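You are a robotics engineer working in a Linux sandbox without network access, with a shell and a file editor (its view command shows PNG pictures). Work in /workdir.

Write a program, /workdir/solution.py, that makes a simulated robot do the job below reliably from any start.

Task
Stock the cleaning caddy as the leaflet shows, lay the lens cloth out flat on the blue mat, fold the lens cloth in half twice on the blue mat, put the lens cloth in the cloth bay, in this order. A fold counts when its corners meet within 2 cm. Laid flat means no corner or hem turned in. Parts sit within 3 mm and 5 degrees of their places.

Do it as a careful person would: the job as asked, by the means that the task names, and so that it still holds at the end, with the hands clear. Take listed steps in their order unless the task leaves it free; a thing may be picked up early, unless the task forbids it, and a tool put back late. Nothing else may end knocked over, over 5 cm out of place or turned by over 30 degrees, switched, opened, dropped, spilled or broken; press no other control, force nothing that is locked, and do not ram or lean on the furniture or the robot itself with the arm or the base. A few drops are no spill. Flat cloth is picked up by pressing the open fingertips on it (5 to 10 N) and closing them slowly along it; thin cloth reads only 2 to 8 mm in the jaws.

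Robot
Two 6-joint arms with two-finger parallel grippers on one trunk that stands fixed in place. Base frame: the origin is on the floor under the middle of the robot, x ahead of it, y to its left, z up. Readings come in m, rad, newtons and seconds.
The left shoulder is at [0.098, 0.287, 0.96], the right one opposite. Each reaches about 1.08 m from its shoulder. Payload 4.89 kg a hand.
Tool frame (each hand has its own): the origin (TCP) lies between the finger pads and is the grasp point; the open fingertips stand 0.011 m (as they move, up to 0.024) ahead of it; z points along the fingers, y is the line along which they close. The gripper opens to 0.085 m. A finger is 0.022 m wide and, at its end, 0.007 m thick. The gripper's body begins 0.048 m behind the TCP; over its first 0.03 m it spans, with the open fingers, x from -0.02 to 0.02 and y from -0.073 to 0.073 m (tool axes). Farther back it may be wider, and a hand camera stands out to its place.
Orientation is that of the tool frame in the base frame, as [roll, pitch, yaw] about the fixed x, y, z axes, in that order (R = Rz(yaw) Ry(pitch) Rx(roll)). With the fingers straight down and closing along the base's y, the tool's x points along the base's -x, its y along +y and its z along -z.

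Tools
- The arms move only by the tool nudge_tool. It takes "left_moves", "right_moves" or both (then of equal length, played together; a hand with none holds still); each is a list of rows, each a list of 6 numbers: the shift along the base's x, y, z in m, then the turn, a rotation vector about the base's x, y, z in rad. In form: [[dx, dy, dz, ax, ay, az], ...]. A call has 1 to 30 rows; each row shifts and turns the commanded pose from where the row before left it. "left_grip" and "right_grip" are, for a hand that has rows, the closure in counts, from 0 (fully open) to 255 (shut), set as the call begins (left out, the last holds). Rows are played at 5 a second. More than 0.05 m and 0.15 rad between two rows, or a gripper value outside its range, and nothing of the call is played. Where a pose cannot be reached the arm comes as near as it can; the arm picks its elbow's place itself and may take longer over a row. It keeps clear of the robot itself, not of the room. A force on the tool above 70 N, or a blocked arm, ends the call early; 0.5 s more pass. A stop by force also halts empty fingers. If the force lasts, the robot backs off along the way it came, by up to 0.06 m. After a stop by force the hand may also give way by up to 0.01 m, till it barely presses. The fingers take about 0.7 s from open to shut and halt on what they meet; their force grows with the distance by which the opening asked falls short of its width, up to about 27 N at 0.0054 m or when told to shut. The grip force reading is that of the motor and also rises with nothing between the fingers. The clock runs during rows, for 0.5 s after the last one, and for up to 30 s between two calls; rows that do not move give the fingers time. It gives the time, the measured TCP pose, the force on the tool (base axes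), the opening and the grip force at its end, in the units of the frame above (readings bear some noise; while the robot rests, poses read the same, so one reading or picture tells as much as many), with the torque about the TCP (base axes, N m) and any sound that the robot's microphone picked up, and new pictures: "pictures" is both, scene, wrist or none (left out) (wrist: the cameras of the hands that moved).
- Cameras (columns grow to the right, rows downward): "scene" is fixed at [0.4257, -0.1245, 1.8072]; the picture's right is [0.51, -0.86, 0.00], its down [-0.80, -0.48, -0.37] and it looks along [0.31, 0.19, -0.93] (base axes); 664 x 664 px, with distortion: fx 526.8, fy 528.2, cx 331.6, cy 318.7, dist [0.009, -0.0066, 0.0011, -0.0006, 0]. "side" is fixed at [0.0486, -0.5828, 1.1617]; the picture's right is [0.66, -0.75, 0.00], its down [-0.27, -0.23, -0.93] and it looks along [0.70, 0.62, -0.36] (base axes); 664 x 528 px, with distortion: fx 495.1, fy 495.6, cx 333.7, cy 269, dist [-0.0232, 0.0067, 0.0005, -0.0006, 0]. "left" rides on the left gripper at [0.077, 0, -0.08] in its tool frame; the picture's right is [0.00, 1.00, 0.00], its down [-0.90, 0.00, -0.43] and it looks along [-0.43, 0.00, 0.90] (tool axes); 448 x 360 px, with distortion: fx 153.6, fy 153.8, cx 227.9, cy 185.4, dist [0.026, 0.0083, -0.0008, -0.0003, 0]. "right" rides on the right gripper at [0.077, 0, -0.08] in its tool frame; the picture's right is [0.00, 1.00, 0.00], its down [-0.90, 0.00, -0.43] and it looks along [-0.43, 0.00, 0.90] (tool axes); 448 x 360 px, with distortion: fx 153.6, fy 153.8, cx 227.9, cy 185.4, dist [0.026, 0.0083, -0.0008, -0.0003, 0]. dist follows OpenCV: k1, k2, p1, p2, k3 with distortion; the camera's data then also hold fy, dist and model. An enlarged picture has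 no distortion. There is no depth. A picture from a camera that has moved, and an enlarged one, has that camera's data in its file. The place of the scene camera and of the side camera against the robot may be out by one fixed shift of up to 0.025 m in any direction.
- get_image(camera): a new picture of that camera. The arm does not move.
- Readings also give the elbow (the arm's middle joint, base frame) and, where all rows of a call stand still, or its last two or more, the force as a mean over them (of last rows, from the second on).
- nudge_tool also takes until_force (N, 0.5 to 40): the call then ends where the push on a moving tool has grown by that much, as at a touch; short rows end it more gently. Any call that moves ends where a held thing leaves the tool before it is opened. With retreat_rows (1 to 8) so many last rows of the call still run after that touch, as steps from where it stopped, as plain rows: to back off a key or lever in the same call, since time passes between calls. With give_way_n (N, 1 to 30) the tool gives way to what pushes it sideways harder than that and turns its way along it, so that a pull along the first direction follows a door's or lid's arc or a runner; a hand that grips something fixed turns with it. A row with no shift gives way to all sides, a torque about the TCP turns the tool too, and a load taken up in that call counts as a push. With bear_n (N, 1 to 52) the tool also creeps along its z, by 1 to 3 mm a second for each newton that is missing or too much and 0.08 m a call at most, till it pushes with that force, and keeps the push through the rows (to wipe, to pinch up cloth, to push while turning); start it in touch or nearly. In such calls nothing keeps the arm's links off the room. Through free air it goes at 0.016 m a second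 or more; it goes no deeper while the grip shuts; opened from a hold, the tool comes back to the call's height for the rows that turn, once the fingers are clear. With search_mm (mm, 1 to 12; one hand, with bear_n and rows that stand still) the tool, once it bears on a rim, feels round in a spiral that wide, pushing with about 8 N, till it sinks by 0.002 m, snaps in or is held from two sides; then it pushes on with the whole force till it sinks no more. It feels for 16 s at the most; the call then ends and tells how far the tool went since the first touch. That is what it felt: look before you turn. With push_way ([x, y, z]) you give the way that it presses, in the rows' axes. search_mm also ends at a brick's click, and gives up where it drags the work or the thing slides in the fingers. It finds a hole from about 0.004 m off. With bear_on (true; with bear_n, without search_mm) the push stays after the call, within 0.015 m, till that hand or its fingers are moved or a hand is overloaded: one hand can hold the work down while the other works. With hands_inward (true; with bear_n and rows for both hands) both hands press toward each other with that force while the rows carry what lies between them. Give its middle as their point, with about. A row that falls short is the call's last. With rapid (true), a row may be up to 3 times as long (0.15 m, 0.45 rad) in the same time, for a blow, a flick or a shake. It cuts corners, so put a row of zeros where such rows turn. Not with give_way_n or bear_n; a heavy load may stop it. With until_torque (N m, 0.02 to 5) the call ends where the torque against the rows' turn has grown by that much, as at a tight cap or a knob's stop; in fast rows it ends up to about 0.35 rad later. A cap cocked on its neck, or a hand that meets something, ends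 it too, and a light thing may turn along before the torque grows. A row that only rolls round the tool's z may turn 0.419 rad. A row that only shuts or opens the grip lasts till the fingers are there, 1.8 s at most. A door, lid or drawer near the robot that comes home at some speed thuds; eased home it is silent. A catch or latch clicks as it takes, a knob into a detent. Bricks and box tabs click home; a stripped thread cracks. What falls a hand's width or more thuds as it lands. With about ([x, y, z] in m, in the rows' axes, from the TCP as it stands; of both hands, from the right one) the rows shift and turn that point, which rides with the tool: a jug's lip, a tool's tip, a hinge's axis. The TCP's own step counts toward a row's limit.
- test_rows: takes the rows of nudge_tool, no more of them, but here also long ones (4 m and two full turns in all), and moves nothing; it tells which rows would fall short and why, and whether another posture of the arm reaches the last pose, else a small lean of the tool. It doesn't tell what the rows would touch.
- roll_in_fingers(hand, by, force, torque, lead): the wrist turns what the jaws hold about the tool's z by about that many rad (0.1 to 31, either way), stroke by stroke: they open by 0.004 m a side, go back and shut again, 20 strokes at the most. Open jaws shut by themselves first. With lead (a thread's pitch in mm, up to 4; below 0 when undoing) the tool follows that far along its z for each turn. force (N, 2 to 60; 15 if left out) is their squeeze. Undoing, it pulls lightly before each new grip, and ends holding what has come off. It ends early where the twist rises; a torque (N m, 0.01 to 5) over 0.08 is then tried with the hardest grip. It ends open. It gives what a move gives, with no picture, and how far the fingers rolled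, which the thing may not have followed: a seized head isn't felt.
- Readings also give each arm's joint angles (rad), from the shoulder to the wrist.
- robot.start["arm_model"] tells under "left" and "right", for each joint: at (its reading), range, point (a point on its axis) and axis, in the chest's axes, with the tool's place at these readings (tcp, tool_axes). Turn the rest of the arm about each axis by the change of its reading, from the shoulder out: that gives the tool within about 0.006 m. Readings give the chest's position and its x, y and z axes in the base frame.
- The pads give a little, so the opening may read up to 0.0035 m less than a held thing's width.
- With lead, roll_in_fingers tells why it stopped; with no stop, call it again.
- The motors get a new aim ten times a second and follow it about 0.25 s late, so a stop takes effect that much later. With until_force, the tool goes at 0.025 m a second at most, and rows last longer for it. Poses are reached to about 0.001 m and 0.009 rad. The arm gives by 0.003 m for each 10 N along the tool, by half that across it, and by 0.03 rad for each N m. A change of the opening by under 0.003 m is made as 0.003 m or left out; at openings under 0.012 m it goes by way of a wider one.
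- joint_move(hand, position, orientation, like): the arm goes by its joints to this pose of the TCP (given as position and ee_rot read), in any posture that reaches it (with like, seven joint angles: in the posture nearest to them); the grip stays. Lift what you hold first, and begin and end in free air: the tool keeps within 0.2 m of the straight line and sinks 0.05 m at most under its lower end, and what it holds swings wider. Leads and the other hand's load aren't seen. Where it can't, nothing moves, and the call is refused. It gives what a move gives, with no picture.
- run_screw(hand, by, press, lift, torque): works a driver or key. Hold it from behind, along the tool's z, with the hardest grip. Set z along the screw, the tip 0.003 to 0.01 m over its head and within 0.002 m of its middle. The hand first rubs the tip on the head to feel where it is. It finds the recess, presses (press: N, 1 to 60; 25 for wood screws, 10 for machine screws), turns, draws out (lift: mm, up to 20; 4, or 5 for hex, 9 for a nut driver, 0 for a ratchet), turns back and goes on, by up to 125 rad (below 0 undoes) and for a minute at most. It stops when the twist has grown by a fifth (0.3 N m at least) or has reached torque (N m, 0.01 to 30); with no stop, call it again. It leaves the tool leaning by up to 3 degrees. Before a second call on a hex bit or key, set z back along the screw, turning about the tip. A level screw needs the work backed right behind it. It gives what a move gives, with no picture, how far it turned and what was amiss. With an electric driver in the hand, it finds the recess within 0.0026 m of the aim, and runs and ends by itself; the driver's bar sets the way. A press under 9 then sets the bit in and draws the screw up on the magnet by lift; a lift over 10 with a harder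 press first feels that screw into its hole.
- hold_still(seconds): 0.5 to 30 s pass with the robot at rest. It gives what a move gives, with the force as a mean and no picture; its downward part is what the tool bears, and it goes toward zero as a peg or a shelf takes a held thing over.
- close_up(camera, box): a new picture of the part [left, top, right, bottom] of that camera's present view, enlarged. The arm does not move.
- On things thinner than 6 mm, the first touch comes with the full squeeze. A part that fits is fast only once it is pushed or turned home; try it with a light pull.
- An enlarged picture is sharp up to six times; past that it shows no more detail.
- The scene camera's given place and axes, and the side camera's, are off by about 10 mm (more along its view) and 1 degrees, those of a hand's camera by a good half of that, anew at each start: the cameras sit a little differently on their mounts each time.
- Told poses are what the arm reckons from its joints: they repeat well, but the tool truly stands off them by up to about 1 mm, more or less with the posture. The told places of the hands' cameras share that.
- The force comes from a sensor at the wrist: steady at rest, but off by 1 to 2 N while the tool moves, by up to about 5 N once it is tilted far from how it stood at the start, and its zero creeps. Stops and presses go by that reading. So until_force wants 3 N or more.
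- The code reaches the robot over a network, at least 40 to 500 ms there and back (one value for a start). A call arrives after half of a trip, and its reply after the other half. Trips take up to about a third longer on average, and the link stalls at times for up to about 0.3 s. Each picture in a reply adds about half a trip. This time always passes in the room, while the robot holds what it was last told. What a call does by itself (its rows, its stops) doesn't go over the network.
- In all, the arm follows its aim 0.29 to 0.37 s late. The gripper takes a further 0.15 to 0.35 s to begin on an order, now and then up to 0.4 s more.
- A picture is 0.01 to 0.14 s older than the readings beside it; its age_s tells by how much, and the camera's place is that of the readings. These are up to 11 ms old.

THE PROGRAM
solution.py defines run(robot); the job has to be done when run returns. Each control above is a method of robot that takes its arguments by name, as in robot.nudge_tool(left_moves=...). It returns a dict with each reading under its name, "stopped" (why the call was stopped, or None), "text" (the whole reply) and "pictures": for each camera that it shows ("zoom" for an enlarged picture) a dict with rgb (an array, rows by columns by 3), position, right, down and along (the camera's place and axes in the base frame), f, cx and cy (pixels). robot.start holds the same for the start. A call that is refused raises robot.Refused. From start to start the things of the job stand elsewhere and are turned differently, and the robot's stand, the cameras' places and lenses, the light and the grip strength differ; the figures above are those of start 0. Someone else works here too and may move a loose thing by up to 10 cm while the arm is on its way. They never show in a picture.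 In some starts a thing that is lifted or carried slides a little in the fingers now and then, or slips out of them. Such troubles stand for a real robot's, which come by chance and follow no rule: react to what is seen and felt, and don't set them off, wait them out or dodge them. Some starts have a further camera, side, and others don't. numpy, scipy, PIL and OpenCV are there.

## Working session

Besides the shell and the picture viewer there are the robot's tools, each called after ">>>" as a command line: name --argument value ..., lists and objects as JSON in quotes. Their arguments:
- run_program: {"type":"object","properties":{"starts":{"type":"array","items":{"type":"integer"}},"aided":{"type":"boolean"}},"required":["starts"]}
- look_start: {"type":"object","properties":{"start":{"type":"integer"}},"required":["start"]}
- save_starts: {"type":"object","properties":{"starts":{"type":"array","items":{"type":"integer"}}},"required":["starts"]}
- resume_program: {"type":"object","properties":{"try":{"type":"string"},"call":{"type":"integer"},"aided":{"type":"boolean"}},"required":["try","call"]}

Start 0 reads:
clock: 0.0
left_position: [0.6264, 0.4427, 1.0257]
left_ee_rot: [3.142, 0.0, 3.141]
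left_force: [0.0, 0.0, 0.0]
left_wrist_torque: [0.0, 0.0, 0.0]
left_opening: 0.0852
left_finger_force: 0.1
left_joint angles: [-0.279, 0.176, 0.0, 1.681, 1.857, 1.571, -0.279]
left_elbow: [0.1341, 0.4338, 1.3779]
right_position: [0.5484, -0.1165, 1.0586]
right_ee_rot: [3.14, 0.0, 3.14]
right_force: [0.0, 0.0, 0.0]
right_wrist_torque: [0.0, 0.0, 0.0]
right_opening: 0.0852
right_finger_force: 0.0
right_joint angles: [0.321, 0.178, 0.0, 1.593, 1.772, 1.571, 0.321]
right_elbow: [0.1291, -0.3902, 1.378]
chest position: [0.0, -0.0001, 0.9602]
chest axes: [[1.0, -0.0004, 0.0], [0.0004, 1.0, 0.0], [0.0, 0.0, 1.0]]
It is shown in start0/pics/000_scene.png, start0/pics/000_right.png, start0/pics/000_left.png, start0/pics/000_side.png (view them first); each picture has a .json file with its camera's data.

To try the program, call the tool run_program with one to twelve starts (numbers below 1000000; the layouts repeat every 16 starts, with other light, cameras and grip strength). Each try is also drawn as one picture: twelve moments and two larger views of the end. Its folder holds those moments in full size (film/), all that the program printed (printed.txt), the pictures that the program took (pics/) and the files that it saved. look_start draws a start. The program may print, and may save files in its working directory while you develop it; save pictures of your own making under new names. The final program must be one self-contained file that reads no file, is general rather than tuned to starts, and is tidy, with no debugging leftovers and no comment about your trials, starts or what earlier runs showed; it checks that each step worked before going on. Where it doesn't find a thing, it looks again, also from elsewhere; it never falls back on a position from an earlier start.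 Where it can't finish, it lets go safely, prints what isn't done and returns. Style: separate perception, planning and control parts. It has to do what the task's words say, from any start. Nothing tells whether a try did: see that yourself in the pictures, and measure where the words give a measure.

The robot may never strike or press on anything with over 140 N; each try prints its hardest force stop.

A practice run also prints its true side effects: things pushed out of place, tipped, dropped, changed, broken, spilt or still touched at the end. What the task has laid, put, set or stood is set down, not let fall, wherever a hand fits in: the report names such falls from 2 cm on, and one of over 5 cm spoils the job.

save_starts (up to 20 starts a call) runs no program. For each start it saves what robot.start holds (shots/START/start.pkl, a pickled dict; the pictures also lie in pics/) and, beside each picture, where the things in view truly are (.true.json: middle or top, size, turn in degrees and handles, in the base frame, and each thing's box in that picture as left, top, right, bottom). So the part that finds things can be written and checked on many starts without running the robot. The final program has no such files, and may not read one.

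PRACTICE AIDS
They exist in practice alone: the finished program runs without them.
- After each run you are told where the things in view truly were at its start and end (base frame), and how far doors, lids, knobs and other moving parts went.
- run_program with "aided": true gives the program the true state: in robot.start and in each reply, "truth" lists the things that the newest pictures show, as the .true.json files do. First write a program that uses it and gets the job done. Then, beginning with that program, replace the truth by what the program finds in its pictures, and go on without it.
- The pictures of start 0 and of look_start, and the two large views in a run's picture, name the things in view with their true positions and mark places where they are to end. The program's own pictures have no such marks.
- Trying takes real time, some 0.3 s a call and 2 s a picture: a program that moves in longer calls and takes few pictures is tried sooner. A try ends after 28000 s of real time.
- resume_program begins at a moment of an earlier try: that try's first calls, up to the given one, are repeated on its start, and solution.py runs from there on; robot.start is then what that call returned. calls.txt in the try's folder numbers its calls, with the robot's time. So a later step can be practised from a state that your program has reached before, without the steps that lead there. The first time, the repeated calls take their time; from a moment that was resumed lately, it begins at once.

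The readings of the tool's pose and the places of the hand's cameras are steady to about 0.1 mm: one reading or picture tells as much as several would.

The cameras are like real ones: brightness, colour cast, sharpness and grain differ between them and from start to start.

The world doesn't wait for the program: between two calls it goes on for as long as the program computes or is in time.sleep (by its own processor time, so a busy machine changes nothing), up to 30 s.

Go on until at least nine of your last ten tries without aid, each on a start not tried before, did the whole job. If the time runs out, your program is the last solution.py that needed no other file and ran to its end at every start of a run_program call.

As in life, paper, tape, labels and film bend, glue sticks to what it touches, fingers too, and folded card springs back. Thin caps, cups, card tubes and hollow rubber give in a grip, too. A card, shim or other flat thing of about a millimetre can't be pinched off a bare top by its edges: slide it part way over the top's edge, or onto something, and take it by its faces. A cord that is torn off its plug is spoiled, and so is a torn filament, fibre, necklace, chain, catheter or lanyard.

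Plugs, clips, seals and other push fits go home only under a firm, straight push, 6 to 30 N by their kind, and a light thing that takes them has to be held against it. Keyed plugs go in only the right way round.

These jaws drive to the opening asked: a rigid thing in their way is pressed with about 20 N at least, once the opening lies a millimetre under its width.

```bash
cd /workdir; ls -laR . | head -60; cat start0/pics/*.json | head -150; nproc; python3 -V; pip list 2>/dev/null | head -50
```

```text
.:
total 16
drwxr-xr-x  4 agent agent 4096 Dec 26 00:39 .
drwxr-xr-x 22 root  root  4096 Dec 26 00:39 ..
drwxr-xr-x  2 agent agent 4096 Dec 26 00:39 pics
drwxr-xr-x  3 agent agent 4096 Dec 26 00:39 start0

./pics:
total 8
drwxr-xr-x 2 agent agent 4096 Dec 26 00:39 .
drwxr-xr-x 4 agent agent 4096 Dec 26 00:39 ..

./start0:
total 12
drwxr-xr-x 3 agent agent 4096 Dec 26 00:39 .
drwxr-xr-x 4 agent agent 4096 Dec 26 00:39 ..
drwxr-xr-x 2 agent agent 4096 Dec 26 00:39 pics

./start0/pics:
total 1468
drwxr-xr-x 2 agent agent   4096 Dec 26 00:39 .
drwxr-xr-x 3 agent agent   4096 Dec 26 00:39 ..
-rw-r--r-- 1 agent agent    271 Jan  1  1970 000_left.json
-rw-r--r-- 1 agent agent 202068 Jan  1  1970 000_left.png
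-rw-r--r-- 1 agent agent    273 Jan  1  1970 000_right.json
-rw-r--r-- 1 agent agent 202492 Jan  1  1970 000_right.png
-rw-r--r-- 1 agent agent    276 Jan  1  1970 000_scene.json
-rw-r--r-- 1 agent agent 593579 Jan  1  1970 000_scene.png
-rw-r--r-- 1 agent agent    277 Jan  1  1970 000_side.json
-rw-r--r-- 1 agent agent 473112 Jan  1  1970 000_side.png
{"position": [0.5501, 0.4428, 1.1055], "right": [-0.0017, 1.0, -0.0], "down": [0.9023, 0.0016, 0.4311], "along": [0.4311, 0.0007, -0.9023], "f": 153.6, "cx": 227.9, "cy": 185.4, "fy": 153.8, "dist": [0.026, 0.0083, -0.0008, -0.0003, 0], "model": "radial", "age_s": 0.031}{"position": [0.4712, -0.1166, 1.1392], "right": [-0.001, 1.0, 0.0014], "down": [0.9021, 0.0003, 0.4316], "along": [0.4316, 0.0016, -0.9021], "f": 153.6, "cx": 227.9, "cy": 185.4, "fy": 153.8, "dist": [0.026, 0.0083, -0.0008, -0.0003, 0], "model": "radial", "age_s": 0.043}{"position": [0.4257, -0.1245, 1.8072], "right": [0.5115, -0.8593, 0.0], "down": [-0.7996, -0.476, -0.3662], "along": [0.3146, 0.1873, -0.9306], "f": 526.8, "cx": 331.6, "cy": 318.7, "fy": 528.2, "dist": [0.009, -0.0066, 0.0011, -0.0006, 0], "model": "radial", "age_s": 0.029}{"position": [0.0486, -0.5828, 1.1617], "right": [0.6595, -0.7517, 0.0], "down": [-0.2677, -0.2349, -0.9344], "along": [0.7024, 0.6163, -0.3562], "f": 495.1, "cx": 333.7, "cy": 269.0, "fy": 495.6, "dist": [-0.0232, 0.0067, 0.0005, -0.0006, 0], "model": "radial", "age_s": 0.05}2
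Python 3.13.15
```

View /workdir/start0/pics/000_scene.png

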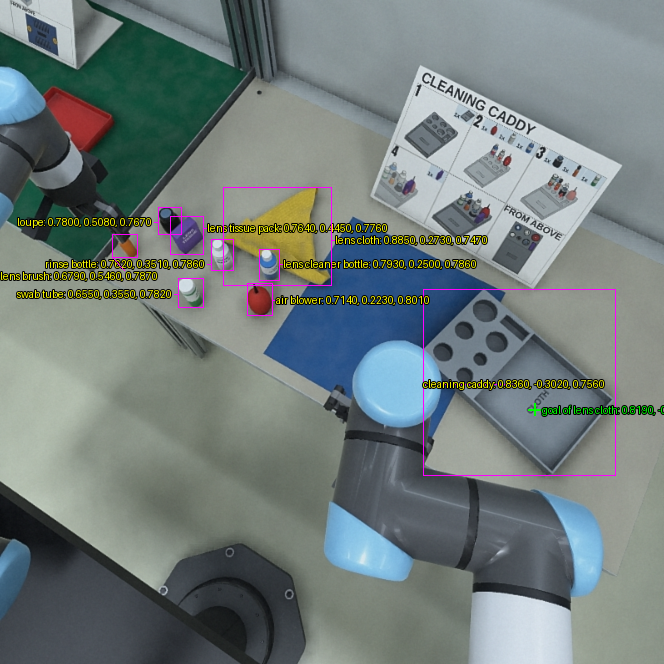

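View /workdir/start0/pics/000_right.png

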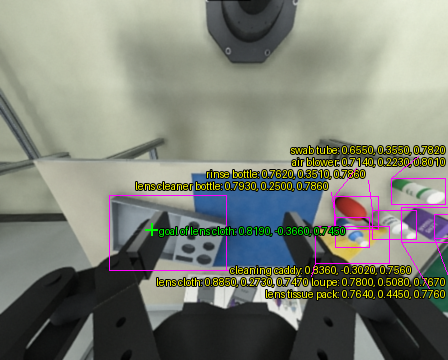

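View /workdir/start0/pics/000_left.png

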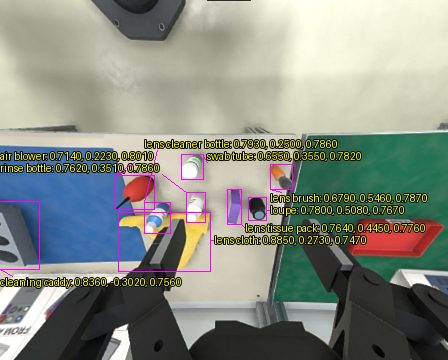

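View /workdir/start0/pics/000_side.png

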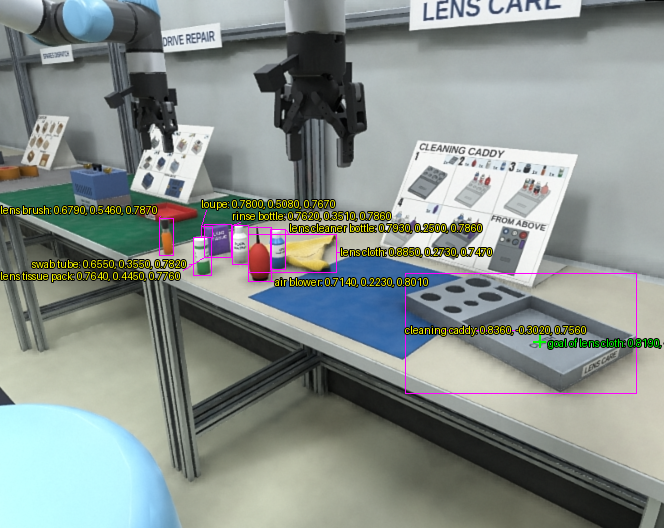

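>>> save_starts --starts '[0,1,2,3,4,5,6,7,8,9,10,11,12,13,14,15]'

```text
shots/0: start.pkl, pics/000_scene.true.json, pics/000_right.true.json, pics/000_left.true.json, pics/000_side.true.json
shots/1: start.pkl, pics/000_scene.true.json, pics/000_right.true.json, pics/000_left.true.json, pics/000_side.true.json
shots/2: start.pkl, pics/000_scene.true.json, pics/000_right.true.json, pics/000_left.true.json, pics/000_side.true.json
shots/3: start.pkl, pics/000_scene.true.json, pics/000_right.true.json, pics/000_left.true.json, pics/000_side.true.json
shots/4: start.pkl, pics/000_scene.true.json, pics/000_right.true.json, pics/000_left.true.json, pics/000_side.true.json
shots/5: start.pkl, pics/000_scene.true.json, pics/000_right.true.json, pics/000_left.true.json, pics/000_side.true.json
shots/6: start.pkl, pics/000_scene.true.json, pics/000_right.true.json, pics/000_left.true.json, pics/000_side.true.json
shots/7: start.pkl, pics/000_scene.true.json, pics/000_right.true.json, pics/000_left.true.json, pics/000_side.true.json
shots/8: start.pkl, pics/000_scene.true.json, pics/000_right.true.json, pics/000_left.true.json, pics/000_side.true.json
shots/9: start.pkl, pics/000_scene.true.json, pics/000_right.true.json, pics/000_left.true.json, pics/000_side.true.json
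shots/10: start.pkl, pics/000_scene.true.json, pics/000_right.true.json, pics/000_left.true.json, pics/000_side.true.json
shots/11: start.pkl, pics/000_scene.true.json, pics/000_right.true.json, pics/000_left.true.json, pics/000_side.true.json
shots/12: start.pkl, pics/000_scene.true.json, pics/000_right.true.json, pics/000_left.true.json, pics/000_side.true.json
shots/13: start.pkl, pics/000_scene.true.json, pics/000_right.true.json, pics/000_left.true.json, pics/000_side.true.json
shots/14: start.pkl, pics/000_scene.true.json, pics/000_right.true.json, pics/000_left.true.json, pics/000_side.true.json
shots/15: start.pkl, pics/000_scene.true.json, pics/000_right.true.json, pics/000_left.true.json, pics/000_side.true.json
```

```bash
cd /workdir; ls -R | head -80; python3 -c "
import numpy, scipy, cv2, PIL; print(numpy.__version__, scipy.__version__, cv2.__version__, PIL.__version__)"; python3 -c "import matplotlib" ; python3 -c "import sklearn"; python3 -c "import torch"; python3 -c "import skimage"; free -g
```

```text
.:
pics
shots
start0

./pics:

./shots:
0
1
10
11
12
13
14
15
2
3
4
5
6
7
8
9

./shots/0:
pics
start.pkl

./shots/0/pics:
000_left.json
000_left.png
000_left.true.json
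000_right.json
000_right.png
000_right.true.json
000_scene.json
000_scene.png
000_scene.true.json
000_side.json
000_side.png
000_side.true.json

./shots/1:
pics
start.pkl

./shots/1/pics:
000_left.json
000_left.png
000_left.true.json
000_right.json
000_right.png
000_right.true.json
000_scene.json
000_scene.png
000_scene.true.json
000_side.json
000_side.png
000_side.true.json

./shots/10:
pics
start.pkl

./shots/10/pics:
000_left.json
000_left.png
000_left.true.json
000_right.json
000_right.png
000_right.true.json
000_scene.json
000_scene.png
000_scene.true.json
000_side.json
000_side.png
000_side.true.json

./shots/11:
2.3.5 1.16.1 4.12.0 12.3.0
               total        used        free      shared  buff/cache   available
Mem:               3           0           3           0           0           3
Swap:              0           0           0Traceback (most recent call last):
  File "<string>", line 1, in <module>
    import matplotlib
ModuleNotFoundError: No module named 'matplotlib'
Traceback (most recent call last):
  File "<string>", line 1, in <module>
    import sklearn
ModuleNotFoundError: No module named 'sklearn'
Traceback (most recent call last):
  File "<string>", line 1, in <module>
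    import torch
ModuleNotFoundError: No module named 'torch'
Traceback (most recent call last):
  File "<string>", line 1, in <module>
    import skimage
ModuleNotFoundError: No module named 'skimage'
```

```bash
cd /workdir; cat shots/0/pics/000_scene.true.json; echo; python3 -c "
import pickle
d=pickle.load(open('shots/0/start.pkl','rb'))
for k,v in d.items():
    if k=='pictures':
        for c,p in v.items(): print(c,{a:(b.shape if hasattr(b,'shape') and a=='rgb' else b) for a,b in p.items()})
    else: print(k,':',v)
"
```

```text
{"time_s": 0.0, "things": [{"name": "cleaning caddy", "centre": [0.836, -0.302, 0.756], "size": [0.2, 0.33, 0.03], "yaw": -15.0, "tilt": 0, "foot_top_z": [0.74, 0.773], "box": [423, 289, 615, 475]}, {"name": "lens cleaner bottle", "centre": [0.793, 0.25, 0.786], "size": [0.036, 0.036, 0.091], "yaw": 87.0, "tilt": 0, "foot_top_z": [0.74, 0.831], "box": [259, 249, 279, 280]}, {"name": "rinse bottle", "centre": [0.762, 0.351, 0.786], "size": [0.036, 0.036, 0.091], "yaw": 49.0, "tilt": 0, "foot_top_z": [0.74, 0.831], "box": [211, 239, 233, 270]}, {"name": "air blower", "centre": [0.714, 0.223, 0.801], "size": [0.048, 0.048, 0.122], "yaw": 127.0, "tilt": 0, "foot_top_z": [0.74, 0.862], "box": [247, 283, 272, 315]}, {"name": "swab tube", "centre": [0.655, 0.355, 0.782], "size": [0.031, 0.031, 0.084], "yaw": 132.0, "tilt": 0, "foot_top_z": [0.74, 0.824], "box": [178, 278, 203, 307]}, {"name": "lens brush", "centre": [0.679, 0.546, 0.787], "size": [0.024, 0.024, 0.094], "yaw": -170.0, "tilt": 0, "foot_top_z": [0.74, 0.834], "box": [112, 234, 137, 257]}, {"name": "loupe", "centre": [0.78, 0.508, 0.767], "size": [0.042, 0.042, 0.055], "yaw": 140.0, "tilt": 0, "foot_top_z": [0.74, 0.795], "box": [158, 207, 181, 234]}, {"name": "lens tissue pack",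 "centre": [0.764, 0.445, 0.776], "size": [0.056, 0.022, 0.072], "yaw": -10.0, "tilt": 0, "foot_top_z": [0.74, 0.812], "box": [170, 216, 203, 254]}, {"name": "lens cloth", "centre": [0.885, 0.273, 0.747], "corners": [[0.823, 0.134, 0.76], [1.021, 0.264, 0.75], [1.017, 0.289, 0.741], [0.802, 0.38, 0.752]], "top_z": 0.768, "own_corners": [[0.877, 0.367, 0.756], [0.86, 0.147, 0.743], [0.894, 0.31, 0.744], [0.891, 0.218, 0.756]], "lies_open": 0.35, "box": [223, 187, 331, 285]}, {"name": "blue mat", "top": [0.818, -0.025, 0.742], "size": [0.38, 0.38], "yaw": -90.0}, {"name": "cloth bay", "top": [0.819, -0.366, 0.745], "size": [0.19, 0.188], "yaw": -15.0}]}
stopped : None
text : clock: 0.0
left_position: [0.6264, 0.4427, 1.0257]
left_ee_rot: [3.142, 0.0, 3.141]
left_force: [0.0, 0.0, 0.0]
left_wrist_torque: [0.0, 0.0, 0.0]
left_opening: 0.0852
left_finger_force: 0.1
left_joint angles: [-0.279, 0.176, 0.0, 1.681, 1.857, 1.571, -0.279]
left_elbow: [0.1341, 0.4338, 1.3779]
right_position: [0.5484, -0.1165, 1.0586]
right_ee_rot: [3.14, 0.0, 3.14]
right_force: [0.0, 0.0, 0.0]
right_wrist_torque: [0.0, 0.0, 0.0]
right_opening: 0.0852
right_finger_force: 0.0
right_joint angles: [0.321, 0.178, 0.0, 1.593, 1.772, 1.571, 0.321]
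right_elbow: [0.1291, -0.3902, 1.378]
chest position: [0.0, -0.0001, 0.9602]
chest axes: [[1.0, -0.0004, 0.0], [0.0004, 1.0, 0.0], [0.0, 0.0, 1.0]]
clock : 0.0
left_position : [0.6264, 0.4427, 1.0257]
left_ee_rot : [3.142, 0.0, 3.141]
left_force : [0.0, 0.0, 0.0]
left_wrist_torque : [0.0, 0.0, 0.0]
left_opening : 0.0852
left_finger_force : 0.1
left_joint angles : [-0.279, 0.176, 0.0, 1.681, 1.857, 1.571, -0.279]
left_elbow : [0.1341, 0.4338, 1.3779]
right_position : [0.5484, -0.1165, 1.0586]
right_ee_rot : [3.14, 0.0, 3.14]
right_force : [0.0, 0.0, 0.0]
right_wrist_torque : [0.0, 0.0, 0.0]
right_opening : 0.0852
right_finger_force : 0.0
right_joint angles : [0.321, 0.178, 0.0, 1.593, 1.772, 1.571, 0.321]
right_elbow : [0.1291, -0.3902, 1.378]
chest position : [0.0, -0.0001, 0.9602]
chest axes : [[1.0, -0.0004, 0.0], [0.0004, 1.0, 0.0], [0.0, 0.0, 1.0]]
scene {'position': array([ 0.4257, -0.1245,  1.8072]), 'right': array([ 0.5115, -0.8593,  0.    ]), 'down': array([-0.7996, -0.476 , -0.3662]), 'along': array([ 0.3146,  0.1873, -0.9306]), 'f': 526.8, 'cx': 331.6, 'cy': 318.7, 'fy': 528.2, 'dist': array([ 0.009 , -0.0066,  0.0011, -0.0006,  0.    ]), 'model': 'radial', 'age_s': 0.029, 'rgb': (664, 664, 3)}
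right {'position': array([ 0.4712, -0.1166,  1.1392]), 'right': array([-0.001 ,  1.    ,  0.0014]), 'down': array([9.021e-01, 3.000e-04, 4.316e-01]), 'along': array([ 0.4316,  0.0016, -0.9021]), 'f': 153.6, 'cx': 227.9, 'cy': 185.4, 'fy': 153.8, 'dist': array([ 0.026 ,  0.0083, -0.0008, -0.0003,  0.    ]), 'model': 'radial', 'age_s': 0.043, 'rgb': (360, 448, 3)}
left {'position': array([0.5501, 0.4428, 1.1055]), 'right': array([-0.0017,  1.    , -0.    ]), 'down': array([0.9023, 0.0016, 0.4311]), 'along': array([ 4.311e-01,  7.000e-04, -9.023e-01]), 'f': 153.6, 'cx': 227.9, 'cy': 185.4, 'fy': 153.8, 'dist': array([ 0.026 ,  0.0083, -0.0008, -0.0003,  0.    ]), 'model': 'radial', 'age_s': 0.031, 'rgb': (360, 448, 3)}
side {'position': array([ 0.0486, -0.5828,  1.1617]), 'right': array([ 0.6595, -0.7517,  0.    ]), 'down': array([-0.2677, -0.2349, -0.9344]), 'along': array([ 0.7024,  0.6163, -0.3562]), 'f': 495.1, 'cx': 333.7, 'cy': 269.0, 'fy': 495.6, 'dist': array([-0.0232,  0.0067,  0.0005, -0.0006,  0.    ]), 'model': 'radial', 'age_s': 0.05, 'rgb': (528, 664, 3)}
arm_model : {'left': {'at': [-0.27943, 0.17645, 0.0, 1.68075, 1.85668, 1.57045, -0.27925], 'range': [[-2.96706, 2.96706], [-1.65806, 1.95477], [0.0, 0.0], [0.03491, 2.86234], [-1.15192, 4.76475], [-2.96706, 2.96706], [-3.05433, 3.05433]], 'point': [[0.06, 0.42, 0.0], [0.0981, 0.2873, 0.0], [0.0981, 0.2873, 0.0], [0.1336, 0.4338, 0.4184], [0.4951, 0.5375, 0.3077], [0.5301, 0.4155, 0.3077], [0.6262, 0.443, 0.2077]], 'axis': [[0.0, 0.0, -1.0], [-0.2757, 0.9612, 0.0], [0.0, 0.0, 0.0], [-0.2757, 0.9612, 0.0], [0.2757, -0.9612, 0.0], [0.9612, 0.2757, -0.0004], [0.0002, 0.0004, 1.0]], 'slides': [False, False, False, False, False, False, False], 'tcp': [0.6262, 0.4429, 0.0656], 'tool_axes': [[-1.0, -0.0001, 0.0002],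 [-0.0001, 1.0, -0.0004], [-0.0002, -0.0004, -1.0]]}, 'right': {'at': [0.32114, 0.17733, 0.0, 1.59349, 1.77168, 1.5701, 0.32184], 'range': [[-2.96706, 2.96706], [-1.65806, 1.95477], [0.0, 0.0], [0.03491, 2.86234], [-1.15192, 4.76475], [-2.96706, 2.96706], [-3.05433, 3.05433]], 'point': [[0.06, -0.42, 0.0], [0.0165, -0.2891, 0.0], [0.0165, -0.2891, 0.0], [0.1289, -0.3897, 0.4183], [0.4935, -0.2685, 0.3404], [0.4534, -0.148, 0.3404], [0.5483, -0.1163, 0.2405]], 'axis': [[0.0, 0.0, 1.0], [-0.3156, 0.9489, 0.0], [0.0, 0.0, 0.0], [-0.3156, 0.9489, 0.0], [0.3156, -0.9489, 0.0], [-0.9489, -0.3156, -0.0008], [0.0005, 0.0009, -1.0]], 'slides': [False, False, False, False, False, False, False], 'tcp': [0.5484, -0.1162, 0.0985], 'tool_axes': [[-1.0, 0.0007, -0.0005], [0.0007, 1.0, 0.0009], [0.0005, 0.0009, -1.0]]}}
```

```bash
cd /workdir; mkdir -p v; python3 -c "
import cv2,numpy as np
for g in range(4):
    ims=[cv2.imread(f'shots/{i}/pics/000_scene.png') for i in range(4*g,4*g+4)]
    print([i.shape for i in ims])
    ims=[cv2.resize(i,(664,664)) for i in ims]
    cv2.imwrite(f'v/sc{g}.png',np.vstack([np.hstack(ims[:2]),np.hstack(ims[2:])]))
"
```

```text
[(664, 664, 3), (664, 664, 3), (664, 664, 3), (664, 664, 3)]
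[(664, 664, 3), (664, 664, 3), (664, 664, 3), (664, 664, 3)]
[(664, 664, 3), (664, 664, 3), (664, 664, 3), (664, 664, 3)]
[(664, 664, 3), (664, 664, 3), (664, 664, 3), (664, 664, 3)]
```

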